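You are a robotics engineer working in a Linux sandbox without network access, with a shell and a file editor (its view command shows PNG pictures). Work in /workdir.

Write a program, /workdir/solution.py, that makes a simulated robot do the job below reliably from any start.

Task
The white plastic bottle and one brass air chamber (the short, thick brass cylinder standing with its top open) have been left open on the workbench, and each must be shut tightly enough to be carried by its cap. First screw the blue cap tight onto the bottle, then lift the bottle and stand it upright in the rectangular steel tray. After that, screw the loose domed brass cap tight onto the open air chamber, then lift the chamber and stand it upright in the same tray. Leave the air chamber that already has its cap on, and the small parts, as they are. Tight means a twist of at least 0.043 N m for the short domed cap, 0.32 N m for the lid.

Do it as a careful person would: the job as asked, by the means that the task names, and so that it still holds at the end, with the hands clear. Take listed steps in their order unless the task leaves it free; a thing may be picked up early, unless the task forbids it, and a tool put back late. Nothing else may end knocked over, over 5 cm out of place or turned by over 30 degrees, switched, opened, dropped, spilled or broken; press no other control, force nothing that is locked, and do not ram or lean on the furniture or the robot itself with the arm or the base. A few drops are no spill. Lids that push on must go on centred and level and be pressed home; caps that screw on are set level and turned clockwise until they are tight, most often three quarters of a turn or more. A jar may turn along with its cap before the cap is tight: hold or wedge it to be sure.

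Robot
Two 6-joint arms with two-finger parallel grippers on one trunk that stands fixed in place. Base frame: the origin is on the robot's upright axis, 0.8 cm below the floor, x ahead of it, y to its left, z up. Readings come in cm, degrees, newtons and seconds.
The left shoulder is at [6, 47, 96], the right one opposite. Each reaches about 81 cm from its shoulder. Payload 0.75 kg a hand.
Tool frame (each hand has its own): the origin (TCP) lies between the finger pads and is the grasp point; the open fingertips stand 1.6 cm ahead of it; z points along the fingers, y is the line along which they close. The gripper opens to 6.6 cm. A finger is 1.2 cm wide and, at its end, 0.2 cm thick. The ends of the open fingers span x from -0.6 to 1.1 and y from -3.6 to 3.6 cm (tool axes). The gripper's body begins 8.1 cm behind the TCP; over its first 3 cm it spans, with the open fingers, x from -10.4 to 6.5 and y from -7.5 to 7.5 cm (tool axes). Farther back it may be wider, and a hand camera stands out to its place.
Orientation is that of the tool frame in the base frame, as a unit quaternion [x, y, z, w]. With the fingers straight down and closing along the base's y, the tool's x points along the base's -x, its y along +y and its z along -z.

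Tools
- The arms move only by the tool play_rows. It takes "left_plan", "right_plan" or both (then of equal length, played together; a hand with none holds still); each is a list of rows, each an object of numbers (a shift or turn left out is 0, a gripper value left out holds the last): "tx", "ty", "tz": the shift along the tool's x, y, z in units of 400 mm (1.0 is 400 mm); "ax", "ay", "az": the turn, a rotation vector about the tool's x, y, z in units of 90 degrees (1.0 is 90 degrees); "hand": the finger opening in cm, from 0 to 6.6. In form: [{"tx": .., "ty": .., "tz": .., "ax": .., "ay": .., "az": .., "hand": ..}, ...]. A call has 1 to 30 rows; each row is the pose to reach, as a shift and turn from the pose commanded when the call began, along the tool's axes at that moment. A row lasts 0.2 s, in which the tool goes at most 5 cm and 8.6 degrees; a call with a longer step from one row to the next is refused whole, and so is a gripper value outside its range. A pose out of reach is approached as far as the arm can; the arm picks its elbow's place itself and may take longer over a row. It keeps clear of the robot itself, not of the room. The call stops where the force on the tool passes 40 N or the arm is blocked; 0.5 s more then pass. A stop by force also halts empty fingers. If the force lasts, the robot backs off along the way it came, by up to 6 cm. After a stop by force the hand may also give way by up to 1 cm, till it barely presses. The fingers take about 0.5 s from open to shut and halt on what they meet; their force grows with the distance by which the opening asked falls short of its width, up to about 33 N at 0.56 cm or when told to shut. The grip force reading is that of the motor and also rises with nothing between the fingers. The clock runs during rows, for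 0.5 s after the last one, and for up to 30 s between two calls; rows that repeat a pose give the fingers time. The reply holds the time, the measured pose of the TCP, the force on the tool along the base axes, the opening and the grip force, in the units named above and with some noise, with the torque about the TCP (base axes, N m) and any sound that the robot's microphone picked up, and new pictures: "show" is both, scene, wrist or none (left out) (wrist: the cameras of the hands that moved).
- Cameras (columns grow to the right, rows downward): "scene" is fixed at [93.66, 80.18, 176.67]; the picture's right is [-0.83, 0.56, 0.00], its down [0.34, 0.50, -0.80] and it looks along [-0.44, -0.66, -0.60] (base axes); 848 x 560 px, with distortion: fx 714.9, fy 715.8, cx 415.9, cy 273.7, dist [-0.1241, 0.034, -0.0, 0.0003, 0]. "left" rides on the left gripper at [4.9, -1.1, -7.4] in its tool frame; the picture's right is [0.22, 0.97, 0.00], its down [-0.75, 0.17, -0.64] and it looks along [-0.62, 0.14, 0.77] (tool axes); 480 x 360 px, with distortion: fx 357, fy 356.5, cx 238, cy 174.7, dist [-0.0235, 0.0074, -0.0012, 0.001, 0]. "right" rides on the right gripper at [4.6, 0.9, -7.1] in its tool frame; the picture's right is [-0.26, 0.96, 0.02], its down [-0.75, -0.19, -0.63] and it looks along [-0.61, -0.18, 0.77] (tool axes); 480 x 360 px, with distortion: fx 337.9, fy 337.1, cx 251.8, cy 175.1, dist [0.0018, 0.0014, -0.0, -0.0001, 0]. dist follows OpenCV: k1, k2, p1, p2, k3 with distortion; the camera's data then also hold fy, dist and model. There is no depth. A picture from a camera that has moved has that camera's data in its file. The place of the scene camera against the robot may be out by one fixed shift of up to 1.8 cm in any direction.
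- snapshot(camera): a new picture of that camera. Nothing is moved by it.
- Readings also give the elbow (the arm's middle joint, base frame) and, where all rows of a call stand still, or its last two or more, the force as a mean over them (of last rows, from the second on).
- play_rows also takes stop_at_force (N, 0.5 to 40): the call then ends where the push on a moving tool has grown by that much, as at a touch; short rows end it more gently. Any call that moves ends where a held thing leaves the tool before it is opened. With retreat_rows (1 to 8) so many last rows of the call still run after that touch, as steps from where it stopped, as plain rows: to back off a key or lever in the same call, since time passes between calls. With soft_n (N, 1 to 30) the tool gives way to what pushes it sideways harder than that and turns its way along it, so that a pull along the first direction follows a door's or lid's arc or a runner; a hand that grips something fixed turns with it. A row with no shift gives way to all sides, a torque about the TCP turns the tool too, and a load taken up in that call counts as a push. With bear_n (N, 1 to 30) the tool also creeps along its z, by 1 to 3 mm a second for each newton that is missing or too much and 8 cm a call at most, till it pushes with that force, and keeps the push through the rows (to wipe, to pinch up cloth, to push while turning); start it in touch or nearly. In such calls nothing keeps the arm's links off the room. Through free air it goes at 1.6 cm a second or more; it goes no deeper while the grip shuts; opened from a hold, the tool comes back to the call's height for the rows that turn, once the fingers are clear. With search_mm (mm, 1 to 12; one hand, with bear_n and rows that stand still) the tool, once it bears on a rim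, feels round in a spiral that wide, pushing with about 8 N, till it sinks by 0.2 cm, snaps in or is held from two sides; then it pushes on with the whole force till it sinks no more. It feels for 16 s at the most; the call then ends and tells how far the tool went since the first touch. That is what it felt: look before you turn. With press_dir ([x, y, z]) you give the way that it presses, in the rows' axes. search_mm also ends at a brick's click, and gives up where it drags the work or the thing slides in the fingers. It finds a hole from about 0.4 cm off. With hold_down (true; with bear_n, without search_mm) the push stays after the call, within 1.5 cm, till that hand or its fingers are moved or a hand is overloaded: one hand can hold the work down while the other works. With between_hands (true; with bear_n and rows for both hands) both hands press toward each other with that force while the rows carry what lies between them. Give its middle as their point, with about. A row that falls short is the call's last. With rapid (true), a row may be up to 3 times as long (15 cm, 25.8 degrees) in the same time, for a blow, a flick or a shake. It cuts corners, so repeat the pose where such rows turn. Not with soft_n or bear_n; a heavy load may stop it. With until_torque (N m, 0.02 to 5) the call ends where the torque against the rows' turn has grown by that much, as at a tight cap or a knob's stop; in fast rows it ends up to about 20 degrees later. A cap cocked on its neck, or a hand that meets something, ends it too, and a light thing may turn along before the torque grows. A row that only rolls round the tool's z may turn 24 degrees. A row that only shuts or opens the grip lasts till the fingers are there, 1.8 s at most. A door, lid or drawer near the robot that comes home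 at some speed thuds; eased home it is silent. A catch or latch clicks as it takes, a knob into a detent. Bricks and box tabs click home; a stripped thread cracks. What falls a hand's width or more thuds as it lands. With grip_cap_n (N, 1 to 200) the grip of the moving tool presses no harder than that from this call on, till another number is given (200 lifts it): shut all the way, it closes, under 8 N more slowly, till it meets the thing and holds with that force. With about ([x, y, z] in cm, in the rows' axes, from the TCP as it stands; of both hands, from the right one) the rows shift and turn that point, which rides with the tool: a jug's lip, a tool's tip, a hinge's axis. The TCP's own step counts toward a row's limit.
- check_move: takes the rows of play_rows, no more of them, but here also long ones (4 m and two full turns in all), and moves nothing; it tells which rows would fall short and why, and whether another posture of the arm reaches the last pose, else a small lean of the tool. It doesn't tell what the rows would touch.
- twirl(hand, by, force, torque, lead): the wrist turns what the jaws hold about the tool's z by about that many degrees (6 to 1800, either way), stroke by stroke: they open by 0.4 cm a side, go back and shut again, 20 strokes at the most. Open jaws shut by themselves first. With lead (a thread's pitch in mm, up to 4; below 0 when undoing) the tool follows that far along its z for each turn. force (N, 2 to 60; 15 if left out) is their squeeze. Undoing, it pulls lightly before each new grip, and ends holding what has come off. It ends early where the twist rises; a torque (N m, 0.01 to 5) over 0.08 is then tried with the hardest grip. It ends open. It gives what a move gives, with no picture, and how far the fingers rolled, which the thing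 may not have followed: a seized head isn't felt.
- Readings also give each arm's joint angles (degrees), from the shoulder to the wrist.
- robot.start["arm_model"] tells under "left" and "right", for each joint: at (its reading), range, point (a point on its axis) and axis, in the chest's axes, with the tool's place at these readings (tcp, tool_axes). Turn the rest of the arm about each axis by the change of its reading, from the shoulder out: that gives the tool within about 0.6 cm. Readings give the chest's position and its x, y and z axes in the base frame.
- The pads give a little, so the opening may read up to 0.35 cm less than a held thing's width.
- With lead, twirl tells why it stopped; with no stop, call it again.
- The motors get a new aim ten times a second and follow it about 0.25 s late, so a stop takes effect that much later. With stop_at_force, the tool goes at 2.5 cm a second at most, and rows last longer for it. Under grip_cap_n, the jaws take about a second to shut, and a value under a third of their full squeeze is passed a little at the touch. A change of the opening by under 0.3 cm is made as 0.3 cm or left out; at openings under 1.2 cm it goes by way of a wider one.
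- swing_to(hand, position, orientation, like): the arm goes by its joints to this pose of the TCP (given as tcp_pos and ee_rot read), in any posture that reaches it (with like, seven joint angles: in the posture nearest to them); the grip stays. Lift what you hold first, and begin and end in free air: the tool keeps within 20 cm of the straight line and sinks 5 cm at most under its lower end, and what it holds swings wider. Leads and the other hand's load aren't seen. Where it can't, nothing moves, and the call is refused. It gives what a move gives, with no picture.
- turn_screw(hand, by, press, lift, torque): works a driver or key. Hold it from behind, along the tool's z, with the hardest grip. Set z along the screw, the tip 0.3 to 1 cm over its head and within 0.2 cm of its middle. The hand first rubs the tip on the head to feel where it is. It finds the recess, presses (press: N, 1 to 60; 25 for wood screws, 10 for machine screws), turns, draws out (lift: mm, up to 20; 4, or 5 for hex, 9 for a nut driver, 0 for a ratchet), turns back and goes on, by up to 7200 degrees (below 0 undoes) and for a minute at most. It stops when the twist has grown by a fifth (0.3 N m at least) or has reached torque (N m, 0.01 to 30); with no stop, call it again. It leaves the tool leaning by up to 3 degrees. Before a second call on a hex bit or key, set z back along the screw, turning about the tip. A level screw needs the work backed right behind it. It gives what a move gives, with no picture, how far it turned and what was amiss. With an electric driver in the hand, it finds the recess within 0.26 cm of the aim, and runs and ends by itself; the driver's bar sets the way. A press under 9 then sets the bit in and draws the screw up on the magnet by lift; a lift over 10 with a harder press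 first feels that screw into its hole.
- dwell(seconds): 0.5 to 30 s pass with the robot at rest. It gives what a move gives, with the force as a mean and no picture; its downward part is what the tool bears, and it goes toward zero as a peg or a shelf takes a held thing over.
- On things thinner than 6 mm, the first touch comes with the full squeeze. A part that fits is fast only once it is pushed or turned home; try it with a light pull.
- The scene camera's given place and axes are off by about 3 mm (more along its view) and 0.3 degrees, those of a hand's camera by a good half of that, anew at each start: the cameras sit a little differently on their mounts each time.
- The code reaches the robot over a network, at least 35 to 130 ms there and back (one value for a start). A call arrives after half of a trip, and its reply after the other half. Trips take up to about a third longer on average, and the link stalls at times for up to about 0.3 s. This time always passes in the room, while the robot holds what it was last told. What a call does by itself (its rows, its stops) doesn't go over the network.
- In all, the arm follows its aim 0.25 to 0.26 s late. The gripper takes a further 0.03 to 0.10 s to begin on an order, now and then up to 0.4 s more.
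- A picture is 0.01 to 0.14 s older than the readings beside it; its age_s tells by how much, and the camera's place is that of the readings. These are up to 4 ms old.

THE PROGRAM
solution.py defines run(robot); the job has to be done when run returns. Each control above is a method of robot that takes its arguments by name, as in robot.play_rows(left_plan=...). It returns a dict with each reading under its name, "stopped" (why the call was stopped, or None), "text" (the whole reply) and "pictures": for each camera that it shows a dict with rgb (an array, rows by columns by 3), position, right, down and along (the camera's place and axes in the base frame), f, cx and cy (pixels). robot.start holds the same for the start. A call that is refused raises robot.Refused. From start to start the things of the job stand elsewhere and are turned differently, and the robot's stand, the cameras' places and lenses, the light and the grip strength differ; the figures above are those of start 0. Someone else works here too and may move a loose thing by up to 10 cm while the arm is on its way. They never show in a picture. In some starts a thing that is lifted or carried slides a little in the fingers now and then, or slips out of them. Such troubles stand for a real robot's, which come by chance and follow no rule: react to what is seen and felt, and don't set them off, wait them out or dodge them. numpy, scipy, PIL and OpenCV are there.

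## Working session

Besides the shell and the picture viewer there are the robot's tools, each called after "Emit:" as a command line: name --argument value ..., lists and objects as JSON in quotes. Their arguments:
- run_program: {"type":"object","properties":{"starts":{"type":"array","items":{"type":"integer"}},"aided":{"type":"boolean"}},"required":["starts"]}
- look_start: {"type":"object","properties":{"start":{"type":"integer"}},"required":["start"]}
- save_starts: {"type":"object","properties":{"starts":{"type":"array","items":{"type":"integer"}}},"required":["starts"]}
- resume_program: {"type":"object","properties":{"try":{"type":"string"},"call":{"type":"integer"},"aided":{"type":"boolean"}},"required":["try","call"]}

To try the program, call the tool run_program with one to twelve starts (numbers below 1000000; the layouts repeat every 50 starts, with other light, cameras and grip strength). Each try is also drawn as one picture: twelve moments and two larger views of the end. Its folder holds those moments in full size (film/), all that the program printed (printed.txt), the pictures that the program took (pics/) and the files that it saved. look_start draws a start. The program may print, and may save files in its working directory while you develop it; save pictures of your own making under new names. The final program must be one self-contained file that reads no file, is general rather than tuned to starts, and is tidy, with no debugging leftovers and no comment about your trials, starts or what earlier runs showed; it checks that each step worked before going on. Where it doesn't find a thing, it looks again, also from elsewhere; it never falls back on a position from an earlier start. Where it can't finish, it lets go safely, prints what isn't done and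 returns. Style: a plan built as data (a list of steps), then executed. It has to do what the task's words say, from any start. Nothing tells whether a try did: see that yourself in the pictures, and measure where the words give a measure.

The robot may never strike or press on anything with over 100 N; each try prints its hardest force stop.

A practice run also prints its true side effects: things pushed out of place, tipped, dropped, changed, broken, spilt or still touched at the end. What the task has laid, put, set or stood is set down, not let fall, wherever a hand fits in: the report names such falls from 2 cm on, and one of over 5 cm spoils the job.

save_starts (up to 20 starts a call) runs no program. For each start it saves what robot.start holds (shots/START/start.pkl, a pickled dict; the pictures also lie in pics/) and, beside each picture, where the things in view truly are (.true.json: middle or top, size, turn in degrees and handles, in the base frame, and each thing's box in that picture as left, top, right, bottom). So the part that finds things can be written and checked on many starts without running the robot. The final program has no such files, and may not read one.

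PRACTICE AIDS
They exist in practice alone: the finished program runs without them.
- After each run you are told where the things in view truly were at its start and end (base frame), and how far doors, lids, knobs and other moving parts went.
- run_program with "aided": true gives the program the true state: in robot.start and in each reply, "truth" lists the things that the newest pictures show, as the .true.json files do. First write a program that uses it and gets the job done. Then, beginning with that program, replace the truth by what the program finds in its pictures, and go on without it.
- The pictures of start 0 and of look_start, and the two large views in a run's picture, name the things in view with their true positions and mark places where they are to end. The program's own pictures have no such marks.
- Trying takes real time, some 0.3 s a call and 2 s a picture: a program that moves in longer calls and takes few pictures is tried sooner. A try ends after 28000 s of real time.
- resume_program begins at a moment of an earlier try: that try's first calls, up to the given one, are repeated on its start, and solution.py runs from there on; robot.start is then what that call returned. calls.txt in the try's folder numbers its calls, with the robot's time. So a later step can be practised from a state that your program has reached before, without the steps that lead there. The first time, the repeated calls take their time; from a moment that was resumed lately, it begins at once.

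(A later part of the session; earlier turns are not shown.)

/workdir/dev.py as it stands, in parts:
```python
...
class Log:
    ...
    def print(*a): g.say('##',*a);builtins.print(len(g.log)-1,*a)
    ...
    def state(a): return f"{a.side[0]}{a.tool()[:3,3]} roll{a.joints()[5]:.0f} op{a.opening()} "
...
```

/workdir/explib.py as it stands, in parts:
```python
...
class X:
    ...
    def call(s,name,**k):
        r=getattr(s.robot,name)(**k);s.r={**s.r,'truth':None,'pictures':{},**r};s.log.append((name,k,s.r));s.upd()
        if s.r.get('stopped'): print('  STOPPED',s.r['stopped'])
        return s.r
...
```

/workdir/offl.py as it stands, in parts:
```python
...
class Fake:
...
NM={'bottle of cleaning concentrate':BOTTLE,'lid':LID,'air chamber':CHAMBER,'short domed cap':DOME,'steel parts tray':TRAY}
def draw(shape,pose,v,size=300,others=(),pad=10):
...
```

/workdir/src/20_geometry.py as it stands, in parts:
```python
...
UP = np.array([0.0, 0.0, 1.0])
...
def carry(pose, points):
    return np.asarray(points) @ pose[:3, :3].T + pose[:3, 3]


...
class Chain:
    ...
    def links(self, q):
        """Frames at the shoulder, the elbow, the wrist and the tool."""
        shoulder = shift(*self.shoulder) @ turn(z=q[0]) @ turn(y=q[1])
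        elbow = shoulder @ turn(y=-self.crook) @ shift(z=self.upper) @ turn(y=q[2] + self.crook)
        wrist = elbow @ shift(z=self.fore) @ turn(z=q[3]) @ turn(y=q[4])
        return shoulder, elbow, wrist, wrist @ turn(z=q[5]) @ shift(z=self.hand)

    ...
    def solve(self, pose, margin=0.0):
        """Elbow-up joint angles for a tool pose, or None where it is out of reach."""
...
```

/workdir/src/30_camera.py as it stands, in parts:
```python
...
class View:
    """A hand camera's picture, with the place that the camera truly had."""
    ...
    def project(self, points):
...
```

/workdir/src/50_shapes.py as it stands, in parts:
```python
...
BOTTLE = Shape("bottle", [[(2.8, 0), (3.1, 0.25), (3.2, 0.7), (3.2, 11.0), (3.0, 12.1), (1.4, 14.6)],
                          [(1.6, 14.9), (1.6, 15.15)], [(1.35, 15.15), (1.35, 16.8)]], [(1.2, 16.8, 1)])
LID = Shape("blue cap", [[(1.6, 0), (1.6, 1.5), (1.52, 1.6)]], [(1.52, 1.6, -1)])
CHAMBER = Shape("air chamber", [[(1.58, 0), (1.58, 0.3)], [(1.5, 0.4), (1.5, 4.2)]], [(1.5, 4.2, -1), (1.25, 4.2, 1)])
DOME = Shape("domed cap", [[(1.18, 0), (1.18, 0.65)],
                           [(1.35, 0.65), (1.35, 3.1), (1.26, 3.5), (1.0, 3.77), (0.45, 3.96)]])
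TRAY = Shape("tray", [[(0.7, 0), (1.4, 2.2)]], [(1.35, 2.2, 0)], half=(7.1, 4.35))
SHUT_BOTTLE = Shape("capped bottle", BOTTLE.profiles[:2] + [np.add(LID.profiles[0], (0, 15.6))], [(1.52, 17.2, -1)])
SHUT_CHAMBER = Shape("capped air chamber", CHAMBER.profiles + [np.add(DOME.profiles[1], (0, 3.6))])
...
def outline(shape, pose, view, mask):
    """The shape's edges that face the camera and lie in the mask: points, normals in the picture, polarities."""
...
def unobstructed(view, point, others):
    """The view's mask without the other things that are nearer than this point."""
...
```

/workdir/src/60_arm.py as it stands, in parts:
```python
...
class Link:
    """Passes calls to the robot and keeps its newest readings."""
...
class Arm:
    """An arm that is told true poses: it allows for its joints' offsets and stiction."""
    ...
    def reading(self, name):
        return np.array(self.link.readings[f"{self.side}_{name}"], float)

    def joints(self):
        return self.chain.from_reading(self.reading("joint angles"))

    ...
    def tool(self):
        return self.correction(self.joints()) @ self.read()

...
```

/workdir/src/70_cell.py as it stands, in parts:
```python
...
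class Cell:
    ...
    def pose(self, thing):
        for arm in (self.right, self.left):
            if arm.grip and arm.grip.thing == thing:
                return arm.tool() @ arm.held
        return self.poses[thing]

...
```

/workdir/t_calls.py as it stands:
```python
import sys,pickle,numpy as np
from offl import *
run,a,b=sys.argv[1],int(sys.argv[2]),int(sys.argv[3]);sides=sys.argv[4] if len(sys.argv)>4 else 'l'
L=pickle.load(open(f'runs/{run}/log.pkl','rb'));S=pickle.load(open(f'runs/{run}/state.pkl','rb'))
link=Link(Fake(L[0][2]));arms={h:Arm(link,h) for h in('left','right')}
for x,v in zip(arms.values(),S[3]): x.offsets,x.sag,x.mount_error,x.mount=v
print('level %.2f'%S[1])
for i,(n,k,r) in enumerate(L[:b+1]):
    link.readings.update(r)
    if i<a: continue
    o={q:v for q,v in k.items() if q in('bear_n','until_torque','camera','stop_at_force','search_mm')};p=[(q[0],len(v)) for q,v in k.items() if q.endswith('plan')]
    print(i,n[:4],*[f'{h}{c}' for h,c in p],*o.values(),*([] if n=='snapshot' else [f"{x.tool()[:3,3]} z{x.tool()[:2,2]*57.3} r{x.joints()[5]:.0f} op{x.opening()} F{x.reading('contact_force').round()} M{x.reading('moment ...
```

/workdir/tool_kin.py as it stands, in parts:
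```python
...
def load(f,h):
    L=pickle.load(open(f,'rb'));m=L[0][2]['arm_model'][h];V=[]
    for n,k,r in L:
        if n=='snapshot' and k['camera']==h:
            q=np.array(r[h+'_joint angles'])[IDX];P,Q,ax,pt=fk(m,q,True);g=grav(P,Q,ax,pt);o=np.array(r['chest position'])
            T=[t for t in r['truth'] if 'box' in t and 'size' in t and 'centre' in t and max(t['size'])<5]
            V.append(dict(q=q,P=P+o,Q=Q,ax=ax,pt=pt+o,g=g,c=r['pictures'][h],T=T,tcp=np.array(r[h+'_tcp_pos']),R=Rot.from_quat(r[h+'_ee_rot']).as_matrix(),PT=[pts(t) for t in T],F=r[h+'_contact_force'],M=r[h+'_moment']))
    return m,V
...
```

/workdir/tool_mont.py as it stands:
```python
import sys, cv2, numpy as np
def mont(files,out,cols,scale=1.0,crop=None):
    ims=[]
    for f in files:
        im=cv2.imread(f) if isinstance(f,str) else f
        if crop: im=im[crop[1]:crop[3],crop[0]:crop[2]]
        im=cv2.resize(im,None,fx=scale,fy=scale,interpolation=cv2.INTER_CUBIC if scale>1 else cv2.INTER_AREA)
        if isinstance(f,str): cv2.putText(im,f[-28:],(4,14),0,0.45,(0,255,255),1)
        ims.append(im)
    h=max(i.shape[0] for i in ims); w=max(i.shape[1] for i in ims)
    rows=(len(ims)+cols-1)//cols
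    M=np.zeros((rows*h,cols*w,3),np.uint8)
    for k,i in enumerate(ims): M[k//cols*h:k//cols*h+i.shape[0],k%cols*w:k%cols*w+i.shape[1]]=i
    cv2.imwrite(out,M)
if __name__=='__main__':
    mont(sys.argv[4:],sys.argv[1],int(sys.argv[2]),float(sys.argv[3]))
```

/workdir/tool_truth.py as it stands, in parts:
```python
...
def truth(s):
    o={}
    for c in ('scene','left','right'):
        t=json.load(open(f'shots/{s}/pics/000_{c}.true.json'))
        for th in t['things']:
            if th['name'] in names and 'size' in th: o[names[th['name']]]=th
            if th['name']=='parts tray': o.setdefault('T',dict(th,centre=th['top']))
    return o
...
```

```bash
cd /workdir && cat >> offl.py <<'E'
SH={s.name:s for s in (BOTTLE,LID,CHAMBER,DOME,TRAY,SHUT_BOTTLE,SHUT_CHAMBER)}
def fits(run):
    """[(shape,guess,views,others,loose,pose,support)] of a dev run"""
    L=pickle.load(open(f'/workdir/runs/{run}/log.pkl','rb'));S=pickle.load(open(f'/workdir/runs/{run}/state.pkl','rb'))
    link=Link(Fake(L[0][2]));arms={h:Arm(link,h) for h in('left','right')};R={}
    for x,v in zip(arms.values(),S[3]): x.offsets,x.sag,x.mount_error,x.mount=v
    for i,(n,k,r) in enumerate(L): link.readings.update(r);R[i]=dict(link.readings)
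    def mk(c,h,pose,tool,clear):
        link.readings=R[c];p=L[c][2]['pictures'][h];v=View(arms[h],dict(p,rgb=cv2.imdecode(np.frombuffer(p['rgb'],np.uint8),1)))
        v.call,v.pose,v.tool,v.clear,v.truth=c,pose,tool,cv2.imdecode(clear,0),{t['name']:t for t in L[c][2].get('truth') or []};return v
    return [(SH[n],g,[mk(*v) for v in V],[(SH[a],b) for a,b in O],lo,p,s) for n,g,V,O,lo,p,s in S[0] if len(V)<16 and n in SH]
E
cat > t_show.py <<'E'
# t_show.py out size cols run:call,call ...   (crop round each fit; call+'f' = full picture)
import sys
from offl import *
size,cols=int(sys.argv[2]),int(sys.argv[3]);ims=[]
for a in sys.argv[4:]:
    run,cs=a.split(':');F=fits(run)
    for c in cs.split(','):
        G=[(f,v) for f in F for v in f[2] if v.call==int(c.rstrip('f'))]
        if c.endswith('f'):
            im=(255*(G[0][1].rgb[...,::-1]/255.)**.75).astype(np.uint8).copy()
            for f,v in G:
                for p in v.project(carry(f[5],outline(f[0],f[5],v,unobstructed(v,carry(f[5],f[0].height/2*UP),f[3]))[0])): cv2.circle(im,tuple(np.round(p*8).astype(int)),5,(0,255,0),-1,cv2.LINE_AA,3)
            cv2.putText(im,run[9:]+':'+c,(2,16),0,.6,(0,255,255));ims.append(cv2.resize(im,(size,size*3//4),interpolation=cv2.INTER_AREA))
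        else: ims+=[d for f,v in G if (d:=draw(f[0],f[5],v,size,f[3])) is not None]
h=max(i.shape[0] for i in ims);ims=[np.pad(i,((0,h-i.shape[0]),(0,0),(0,0))) for i in ims];ims+=[0*ims[0]]*(-len(ims)%cols)
cv2.imwrite(sys.argv[1],np.vstack([np.hstack(ims[i:i+cols]) for i in range(0,len(ims),cols)]))
E
export OMP_NUM_THREADS=1 OPENBLAS_NUM_THREADS=1; python3 t_show.py v/a.png 440 2 016_start8:81f,85f 016_start17:85f,55f; for s in 10 26 17; do grep -E "see bottle|##" runs/016_start$s/trace.txt | cut -c1-130 | sed -n 3,7p; done
```

```text
92   see bottle 0.89 [39.25 14.46 86.96] moved [-0.27  0.69  0.22] tilt 0.2 | true [38.5, 14.5, 95.5] -163.0 1
94   see bottle 0.90 [39.21 14.44 86.89] moved [-0.04 -0.01 -0.07] tilt 0.3 | true [38.5, 14.5, 95.5] -163.0 1
99 ## set the blue cap on the bottle: the blue cap did not sit down on the mouth
106   see bottle 0.89 [39.21 14.41 86.83] moved [-0.01 -0.05 -0.06] tilt 0.4 | true [38.5, 14.5, 95.5] -163.0 0
110   see bottle 0.90 [39.21 14.44 86.88] moved [0.   0.02 0.05] tilt 0.3 | true [38.5, 14.5, 95.5] -163.0 0
85   see bottle 0.89 [29.39  6.93 87.71] moved [ 0.23 -0.82 -0.14] tilt 0.2 | true [29.0, 6.7, 96.2] 80.0 0
89   see bottle 0.92 [29.56  6.68 87.75] moved [ 0.16 -0.26  0.04] tilt 1.4 | true [29.0, 6.7, 96.2] 80.0 0
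95 ## set the blue cap on the bottle: the blue cap did not sit down on the mouth
102   see bottle 0.92 [29.38  6.92 87.78] moved [-0.18  0.22  0.04] tilt 0.0 | true [29.0, 6.7, 96.2] 80.0 0
104   see bottle 0.92 [29.52  6.64 87.74] moved [ 0.15 -0.28 -0.03] tilt 1.5 | true [29.0, 6.7, 96.2] 80.0 0
85   see bottle 0.45 [30.41  7.95 88.55] moved [-0.28  0.23  0.64] tilt 1.7 | true [30.2, 7.9, 96.5] 179.0 2
85 ## set the blue cap on the bottle: the bottle is not seen where it should be
92   see bottle 0.90 [30.61  8.36 87.98] moved [-0.08  0.64  0.07] tilt 1.1 | true [30.2, 7.9, 96.5] 179.0 2
94   see bottle 0.91 [30.58  8.51 88.07] moved [-0.02  0.16  0.09] tilt 1.5 | true [30.2, 7.9, 96.5] 179.0 2
100 ## set the blue cap on the bottle: the blue cap did not sit down on the mouth
```

View /workdir/v/a.png

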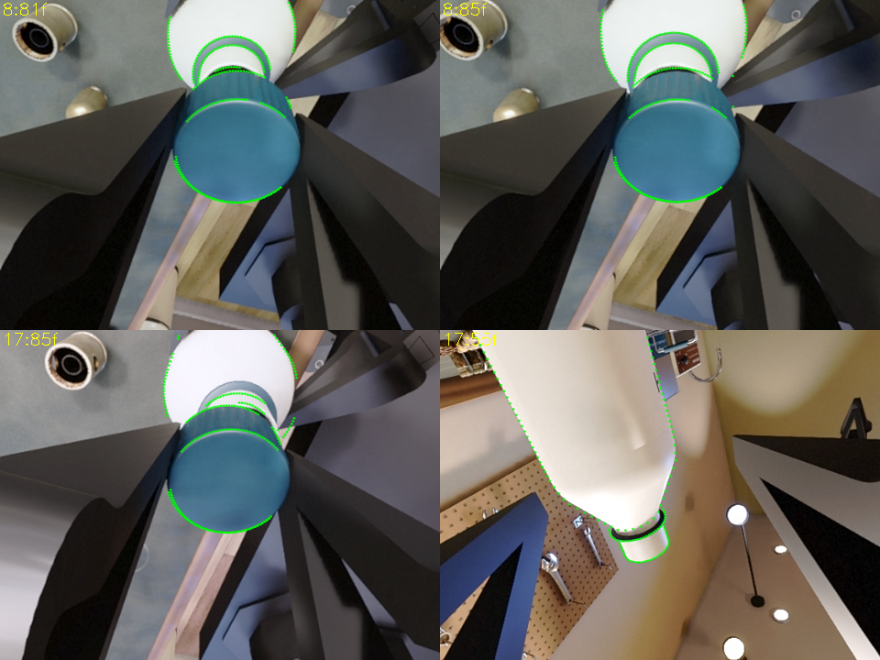

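```bash
cd /workdir && cat > t_rel.py <<'E'
import sys
from offl import *
for run in sys.argv[1:]:
    F=fits(run);o=[]
    for a,b in zip(F,F[1:]):
        if a[0] is LID and b[0] is BOTTLE and a[2][-1].call==b[2][-1].call:
            T=a[2][-1].truth;c=carry(a[5],.8*UP)-T['lid']['centre'];m=carry(b[5],16.8*UP)-8.4*UP-T['bottle of cleaning concentrate']['centre']
            o.append('%d:%s t%d'%(a[2][-1].call,((m-c)@a[2][-1].tool[:3,:3]).round(2),T['bottle of cleaning concentrate']['tilt']))
    print(run[9:],*o[:4])
E
export OMP_NUM_THREADS=1 OPENBLAS_NUM_THREADS=1; python3 t_rel.py 016_start{1,6,8,10,14,20,22,23,26,35}; grep -E "^9[24] .*blue" runs/016_start10/trace.txt | cut -c1-130; python3 t_calls.py 016_start10 95 98 l
```

```text
1 86:[0.12 0.09 0.03] t1 89:[ 0.13  0.13 -0.18] t1
6 83:[ 0.12  0.12 -0.18] t1 87:[-0.04  0.08 -0.06] t1 102:[ 0.05  0.14 -0.14] t1 105:[ 0.08  0.16 -0.11] t1
8 81:[-0.31  0.08 -0.04] t1 85:[-0.42  0.13  0.16] t1 97:[-0.2   0.02  0.01] t1 100:[-0.26  0.06  0.04] t1
10 92:[ 0.07  0.05 -0.22] t1 94:[-0.01  0.12 -0.04] t1 106:[-0.05  0.06 -0.01] t0 110:[-0.14  0.11  0.  ] t0
14 88:[ 0.06  0.17 -0.04] t1 91:[ 0.1   0.17 -0.01] t1 102:[ 0.06  0.12 -0.09] t1 106:[0.05 0.12 0.01] t1
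20 83:[ 0.07  0.15 -0.06] t1 87:[-0.08  0.21  0.02] t1
22 80:[ 0.03  0.02 -0.04] t1 83:[0.08 0.09 0.06] t1
23 94:[0.24 0.11 0.03] t2 96:[ 0.31  0.09 -0.  ] t2 108:[0.28 0.06 0.05] t2 114:[0.14 0.14 0.07] t2
26 85:[0.05 0.09 0.13] t0 89:[0.01 0.1  0.08] t0 102:[ 0.01  0.07 -0.01] t0 104:[-0.12  0.07  0.1 ] t0
35 90:[0.08 0.15 0.01] t1 93:[ 0.02  0.14 -0.01] t1 104:[ 0.11  0.14 -0.12] t1 107:[-0.08  0.24  0.05] t1
92   see blue cap 0.79 [ 40.08  13.99 105.64] moved [0.02 0.02 0.03] tilt 3.6 | true [39.4, 13.9, 106.8] 65.0 1
94   see blue cap 0.73 [ 39.14  14.34 105.05] moved [-0.01 -0.08  0.1 ] tilt 1.8 | true [38.4, 14.3, 106.1] 64.0 0
level 86.74
95 play l3 [ 38.99  14.53 105.96] z[ 0.2  -0.03] r-152 op3.03 F[ 18. -18.  10.] M[0.29 0.31 0.06]
96 play l1 [ 39.11  14.52 105.82] z[ 0.23 -0.19] r-152 op3.03 F[ 17. -18.  10.] M[0.41 0.21 0.  ]
97 play l7 [ 39.02  14.64 105.33] z[ 0.74 -0.84] r-152 op3.03 F[ 15. -16.  15.] M[ 0.26  0.22 -0.03]
98 play l5 4 [ 39.02  14.64 105.33] z[ 0.74 -0.84] r-152 op3.03 F[ 14. -15.  16.] M[0.28 0.22 0.01]
```

```bash
cd /workdir && sed -n '/^13[0-9] lift/,$p' runs/016_start12/trace.txt | cut -c1-135 | sed -n '1,12p'; awk '$1>=140 && $1<=185' runs/016_start12/trace.txt | cut -c1-135 | head -14; echo; awk '$1>=263 && $1<=279' runs/016_start14/trace.txt | cut -c1-135; python3 t_calls.py 016_start14 276 279 r; echo;  awk '$1>=180 && $1<=236' runs/016_start35/trace.txt | cut -c1-135 | tail -14
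```

```text
141   see domed cap 0.60 [36.47 26.45 89.71] moved [-0.07 -0.04  0.22] tilt 2.0 | true [36.3, 26.3, 91.3] -98.0 1
141 lift left -> l[36.48 26.54 92.3 ] roll-2 op2.54  t248
143     ! stopped in row 15 (left hand): the held thing left the tool; the commanded pose is now the measured one
143 ## set the domed cap on the air chamber: the left arm was stopped: stopped in row 15 (left hand): the held thing left the tool; the
145 let_go left -> t262
152   find domed cap 2 [55.3 23.2] 0.58 [55.3 23.2] 0.58 [40.3 21.1] 0.47 [40.3 21.1] 0.44
152 search -> t275
154   see domed cap 0.72 [55.23 23.22 88.01] moved [-0.08 -0.01  0.18] tilt 0.3 | true [55.0, 23.2, 89.9] -166.0 180
160   see domed cap 0.70 [55.2  23.25 88.18] moved [-0.03  0.03  0.17] tilt 0.7 | true [55.0, 23.2, 89.9] -166.0 180
163 take left/dome -> l[55.2  23.22 91.03] roll-2 op2.54  t289
166   see domed cap 0.79 [55.1  23.16 89.56] moved [-0.17 -0.08  0.17] tilt 3.9 | true [55.0, 23.1, 91.1] -166.0 180
166 lift left -> l[55.28 23.23 92.24] roll-2 op2.54  t291
169   see domed cap 0.76 [42.06 20.09 95.36] moved [ 0.02 -0.02 -0.02] tilt 5.2 | true [41.4, 20.2, 96.9] -27.0 180
169   see air chamber 0.85 [42.15 20.03 88.08] moved [ 0.07 -0.08  0.2 ] tilt 1.3 | true [41.7, 20.0, 90.0] 131.0 0

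264 let_go left -> t452
267   see capped air chamber 0.76 [42.25 10.26 89.04] moved [-0.23 -0.31  0.18] tilt 0.1 | true [42.4, 10.3, 91.1] 62.0 0
269   see capped air chamber 0.75 [42.28 10.33 89.  ] moved [ 0.03  0.07 -0.04] tilt 0.2 | true [42.4, 10.3, 91.1] 62.0 0
274 take right/chamber -> r[42.1   9.99 95.45] roll1 op2.54  t467
277   see capped air chamber 0.66 [42.3  10.3  90.48] moved [ 0.09  0.02 -0.01] tilt 2.0 | true [42.3, 10.2, 92.6] 62.0 0
277 lift right -> r[42.04  9.95 96.93] roll1 op2.54  t469
279     ! stops so far: 1, the hardest at 40 N stopped in row 3 (right hand): the force on the tool passed its limit at 40 N (the readi
279 ## stand the air chamber in the tray: the right arm was stopped: stopped in row 3 (right hand): the force on the tool passed its li
level 88.86
276 play r1 [42.04  9.95 96.93] z[17.3  27.59] r1 op2.54 F[-19. -28.  -8.] M[ 0.28 -0.21 -0.05]
277 snap right
278 play r2 [42.1  10.03 99.15] z[17.37 27.78] r1 op2.54 F[-21. -32. -11.] M[ 0.29 -0.21 -0.05]
279 play r14 [41.94  9.21 98.28] z[17.28 27.08] r1 op2.54 F[-19. -30.  -9.] M[ 0.35 -0.13  0.01]

190   see domed cap 0.67 [42.78 18.65 87.99] moved [-0.03 -0.05  0.06] tilt 0.1 | true [43.1, 19.0, 90.0] -84.0 0
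193   see domed cap 0.82 [42.75 18.63 88.03] moved [-0.03 -0.02  0.04] tilt 0.4 | true [43.1, 19.0, 90.0] -84.0 0
197 take left/dome -> l[42.82 18.63 90.86] roll4 op2.56  t315
199   see domed cap 0.76 [42.65 18.64 89.18] moved [-0.14 -0.03  0.04] tilt 2.8 | true [43.1, 18.9, 91.1] -84.0 0
199 lift left -> l[42.85 18.62 91.97] roll4 op2.56  t316
202   see domed cap 0.76 [47.18 13.36 95.12] moved [-0.05  0.02  0.03] tilt 2.5 | true [47.4, 13.9, 97.0] 65.0 0
202   see air chamber 0.80 [47.45 13.62 88.11] moved [0.18 0.21 0.1 ] tilt 1.4 | true [47.8, 14.0, 90.1] -6.0 0
205   see domed cap 0.64 [47.64 13.53 93.87] moved [ 0.1  -0.07  0.37] tilt 5.3 | true [47.7, 14.1, 95.4] 65.0 0
205   see air chamber 0.89 [47.43 13.64 88.09] moved [-0.02  0.02 -0.02] tilt 2.0 | true [47.8, 14.0, 90.1] -6.0 0
209 set_on . -> l[47.34 13.48 94.91] roll150 op2.56  t340
215 regrip left/chamber -> l[47.61 13.41 95.  ] roll-146 op2.56  t348
221 regrip left/chamber -> l[47.84 13.27 94.19] roll-146 op2.56  t363
228 regrip left/chamber -> l[47.75 12.7  93.78] roll-146 op2.52  t378
236 ## screw the domed cap tight: the fingers did not close on the capped air chamber
```

```bash
cd /workdir && export OMP_NUM_THREADS=1 OPENBLAS_NUM_THREADS=1; python3 t_calls.py 016_start35 206 236 l | cut -c1-105 | awk 'NR==1 || $1<=210 || $1==215 || $1==216|| $1==217 || $1==221 || $1==222 || $1==228 || $1==229 || $1==230 || $1>=234'; awk '$1>236 && $1<=255' runs/016_start35/trace.txt | cut -c1-135 | head -5
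cat > t_force.py <<'E'
import sys
from offl import *
bins=[0,1,1.5,2,3,4,6,9,30];print(bins)
for run in sys.argv[1:]:
    L=pickle.load(open(f'runs/{run}/log.pkl','rb'));link=Link(Fake(L[0][2]));arms={h:Arm(link,h) for h in('left','right')};D={h:[] for h in arms}
    T0={t['name']:t for t in L[0][2]['truth'] if t['name'] in NM};mv=[]
    for i,(n,k,r) in enumerate(L):
        link.readings.update(r)
        for h,a in arms.items():
            if f'{h}_plan' in k or k.get('hand')==h: D[h].append((a.chain.upper+a.chain.fore-np.linalg.norm(a.chain.links(a.joints())[2][:3,3]-a.chain.shoulder),np.linalg.norm(a.reading('contact_force'))))
    print(run[9:],*[' '.join('%2.0f'%max([f for d,f in D[h] if lo<=d<hi],default=0) for lo,hi in zip(bins,bins[1:]))+' |' for h in arms])
E
python3 t_force.py 016_start{1,6,8,10,12,14,17,20,22,23,26,35}
```

```text
level 88.01
206 play l3 [47.26 13.67 95.09] z[-0.14  0.07] r-146 op2.56 F[ 25. -18.   6.] M[ 0.4   0.3  -0.04]
207 play l3 [47.3  13.63 95.09] z[ 0.31 -0.27] r-146 op2.56 F[ 24. -18.  10.] M[ 0.39  0.35 -0.01]
208 play l5 4 [47.32 13.59 95.06] z[ 0.52 -0.57] r-146 op2.56 F[ 23. -16.  11.] M[0.26 0.47 0.  ]
209 play l30 4 0.15 [47.34 13.48 94.91] z[ 1.56 -1.35] r150 op2.56 F[ 7. -5.  7.] M[0.14 0.02 0.04]
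210 play l2 [47.32 13.45 94.91] z[ 1.55 -1.47] r150 op4.14 F[ 6. -6.  5.] M[ 0.05 -0.11  0.06]
215 play l2 [47.61 13.41 95.  ] z[-0.42  0.28] r-146 op2.56 F[-10.   9.  -0.] M[0.18 0.21 0.05]
216 play l30 3 0.15 [47.9  13.25 94.18] z[ 0.49 -0.34] r150 op2.56 F[ 18. -12.  19.] M[0.27 0.41 0.02]
217 play l2 [47.76 13.29 93.69] z[ 0.28 -0.2 ] r150 op4.14 F[ 6. -4.  7.] M[0.24 0.32 0.02]
221 play l2 [47.84 13.27 94.19] z[-0.05  0.01] r-146 op2.56 F[-22.  17.  -0.] M[-0.19 -0.25  0.04]
222 play l30 3 0.15 [47.67 12.75 93.72] z[ 0.45 -0.92] r150 op2.52 F[-6.  3.  7.] M[-0.02  0.14  0.07]
228 play l2 [47.75 12.7  93.78] z[ 0.54 -0.17] r-146 op2.52 F[-22.  18.  -2.] M[-0.35 -0.25  0.08]
229 play l30 3 0.15 [47.71 12.19 93.74] z[ 1.48 -1.13] r150 op2.52 F[ 2. -4. 12.] M[0.33 0.31 0.1 ]
230 play l2 [47.85 12.35 93.27] z[ 1.02 -0.86] r150 op4.1 F[ 1. -3.  5.] M[0.12 0.24 0.03]
234 play l1 [47.74 12.1  93.57] z[ 0.39 -0.19] r-146 op4.1 F[-23.  20.  -4.] M[-0.15 -0.1   0.05]
235 play l2 [47.73 12.05 93.55] z[ 0.39 -0.19] r-145 op2.95 F[-7.  6.  1.] M[ 0.22  0.26 -0.01]
236 play l2 [47.73 12.05 93.55] z[ 0.39 -0.19] r-145 op6.59 F[-22.  17.  -5.] M[-0.11 -0.13 -0.01]
243   find capped air chamber 2 [47.6 12.2] 0.76 [47.6 12.2] 0.75 [67.4 38.3] 0.53 [69.5 39.9] 0.51
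243 search -> t408
245   see capped air chamber 0.78 [47.67 12.15 88.34] moved [ 0.02 -0.02  0.23] tilt 0.2 | true [48.0, 12.5, 90.1] 55.0 0
247   see capped air chamber 0.78 [47.64 12.11 88.41] moved [-0.02 -0.04  0.07] tilt 0.5 | true [48.0, 12.5, 90.1] 55.0 0
251 take left/chamber -> l[47.71 12.03 95.63] roll-86 op2.56  t420
[0, 1, 1.5, 2, 3, 4, 6, 9, 30]
1  0  0  0 27 26 27 23 16 |  0 23 31 30 31 22 23 20 |
6  0  0  0 28 27 29 25 18 |  0  0  0 29 26 23 22 19 |
8  0  0  0 29 27 28 27 20 |  0  0  0  0 24 24 16 17 |
10  0  0 34 31 30 30 27 19 |  0  0  0  0  0 24 23 22 |
12  0  0 30 27 27 26 23 19 |  0  0  0  0  0 23 23 18 |
14  0  0  0 29 27 28 27 17 |  0 40 39 35 31 30 21 22 |
17  0  0  0 26 25 26 23 17 |  0  0  0  9 23 24 16 16 |
20  0  0 33 35 31 30 26 24 |  0 36  0 32 14 31 24 22 |
22  0  0  0 28 26 29 24 16 |  0 33  0 29 27 25 21 18 |
23  0  0  0 30 28 29 25 23 |  0  0  0 31 28 26 25 22 |
26  0  0  0  0 25 27 20 17 |  0  0  0  0  0 28 20 20 |
35  0 35 34 39 33 33 24 25 |  0  0  0  0  0 25 20 22 |
```

```bash
cd /workdir
cat > t_ev.py <<'E'
import sys,pickle,numpy as np
NM={'bottle of cleaning concentrate':'bottle','lid':'lid','air chamber':'chamber','short domed cap':'dome','steel parts tray':'tray'}
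for run in sys.argv[1:]:
    L=pickle.load(open(f'runs/{run}/log.pkl','rb'));last={};R={};near={};o=[]
    for i,(n,k,r) in enumerate(L):
        R.update(r)
        for nm,(c,_) in last.items():
            near[nm]=min(near[nm],*[np.linalg.norm(np.array(R[h+'_tcp_pos'])-c) for h in('left','right')])
        for t in r.get('truth') or []:
            if t['name'] in NM:
                nm=NM[t['name']];c=np.array(t['centre'])
                if nm in last and np.linalg.norm(c-last[nm][0])>.5 and near[nm]>(9 if nm in('lid','bottle') and i>85 else 5.5): o.append((nm,last[nm][1],i,(c-last[nm][0]).round(1).tolist(),round(near[nm])))
                last[nm]=c,i;near[nm]=min(np.linalg.norm(np.array(R[h+'_tcp_pos'])-c) for h in('left','right'))
    if o: print(run,o)
E
python3 t_ev.py 015_start3 016_start{1,6,8,10,12,14,17,20,22,23,26,35} 014_start{1,4,6,8,10,14,17,20,22,23,26,35}; grep -h '!' runs/016_*/trace.txt | sed 's/^[0-9]* *! //; s/row [0-9]*//; s/\[.*//' | cut -c1-90 | sort | uniq -c; python3 t_calls.py 016_start12 141 145 l sho | cut -c1-150; grep -h "see" runs/016_*/trace.txt | awk '{for(i=1;i<=NF;i++) if($i ~ /^0\.[0-9][0-9]$/){k=$3; if(k=="capped")k=k$4; n[k]++; if(!(k in m)||$i<m[k])m[k]=$i; if($i<.6)l[k]++; break}} END{for(k in n)print k,n[k],m[k],l[k]}'
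```

```text
016_start12 [('dome', 143, 144, [0.5, -0.3, 0.0], 14), ('dome', 199, 200, [-5.2, -2.4, -0.5], 8), ('dome', 200, 201, [-2.5, -1.8, 0.0], 8), ('dome', 201, 202, [-0.5, -0.3, 0.0], 9)]
      1 heard: thud stops so far: 1, the hardest at 40 N
      1 stopped in  (left hand): the held thing left the tool; the commanded pose is now the measu
     24 stopped in  (left hand): the torque grew by the amount asked; the commanded pose is now th
     11 stops so far: 1, the hardest at 40 N
      3 stops so far: 1, the hardest at 40 N stopped in  (left hand): the force on the tool passed
      1 stops so far: 1, the hardest at 40 N stopped in  (right hand): the force on the tool passe
      2 stops so far: 2, the hardest at 40 N
      1 stops so far: 2, the hardest at 40 N stopped in  (right hand): the force on the tool passe
      2 stops so far: 3, the hardest at 40 N
      1 stops so far: 3, the hardest at 40 N stopped in  (right hand): the force on the tool passe
      5 stops so far: 4, the hardest at 40 N
      1 stops so far: 4, the hardest at 40 N stopped in  (right hand): the force on the tool passe
level 87.79
141 snap left ('short d', [36.3, 26.3, 91.3], -98.0, 1)
142 play l25 [48.93 31.87 94.7 ] z[0.01 0.3 ] r-77 op2.43 F[-16.   4.  -4.] M[-0.21 -0.36  0.01] ('short d', [48.5, 31.7, 91.8], -15.0, 11)
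143 play l18 [43.31 22.22 97.2 ] z[0.32 0.02] r-139 op0.0 F[-2.  1. -2.] M[-0.27 -0.24 -0.02] ('short d', [54.5, 23.5, 89.9], -166.0, 165)
144 play l2 [43.29 22.14 97.19] z[ 0.18 -0.16] r-139 op6.57 F[ 8. -6.  4.] M[0.3  0.32 0.03] ('short d', [55.0, 23.2, 89.9], -166.0, 180)
145 play l8 [ 43.1   22.33 102.98] z[ 0.47 -0.35] r-139 op6.57 F[-0.  0. -8.] M[-0.15 -0.37  0.01] ('short d', [55.0, 23.2, 89.9], -166.0, 180)
air 26 0.58 1
cappedbottle 15 0.66 
cappedair 68 0.51 4
domed 48 0.53 1
bottle 83 0.45 1
tray 30 0.59 1
blue 114 0.55 1
```

```bash
cd /workdir
export OMP_NUM_THREADS=1 OPENBLAS_NUM_THREADS=1; awk '$1>=204' runs/016_start12/trace.txt | cut -c1-110 | head -4; python3 - <<'E'
from offl import *
F=fits('016_start12');V={v.call:v for f in F for v in f[2]};print([c for c in V if c>145])
ims=[]
for c in [149,152,154]+[c for c in V if c>204][:5]:
    if c not in V: continue
    v=V[c]
    for n in ['short domed cap']+['air chamber']*(c>204):
        if n in v.truth:
            P=np.array(v.truth[n]['centre'])+[.3,0,0];u=v.project(P);w=7*v.lens[0,0]/np.linalg.norm(P-v.pose[:3,3]);s=180/w
            ims.append(cv2.warpAffine((255*(v.rgb[...,::-1]/255.)**.75).astype(np.uint8),np.array([[s,0,90-s*u[0]],[0,s,90-s*u[1]]]),(180,180),flags=cv2.INTER_CUBIC))
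ims=ims[:10];ims+=[0*ims[0]]*(-len(ims)%5);cv2.imwrite('v/a.png',np.vstack([np.hstack(ims[i:i+5]) for i in range(0,len(ims),5)]))
E
```

```text
204 ## screw the domed cap tight: the fingers did not close on the capped air chamber
211   find capped air chamber 2 [57.3 41. ] 0.41 [66.  50.5] 0.39 [66.  50.5] 0.39 [57.3 40.9] 0.38
214   find capped air chamber 3 [57.3 41. ] 0.41 [49.4 10.8] 0.41 [49.3 10.9] 0.40 [66.  50.5] 0.39
217   find capped air chamber 4 [49.3 10.8] 0.42 [49.3 10.9] 0.41 [61.7 18. ] 0.34 [60.8 15.2] 0.32
[149, 152, 154, 160, 166, 169, 173, 208, 211, 214, 217, 220, 223, 226, 229]
```

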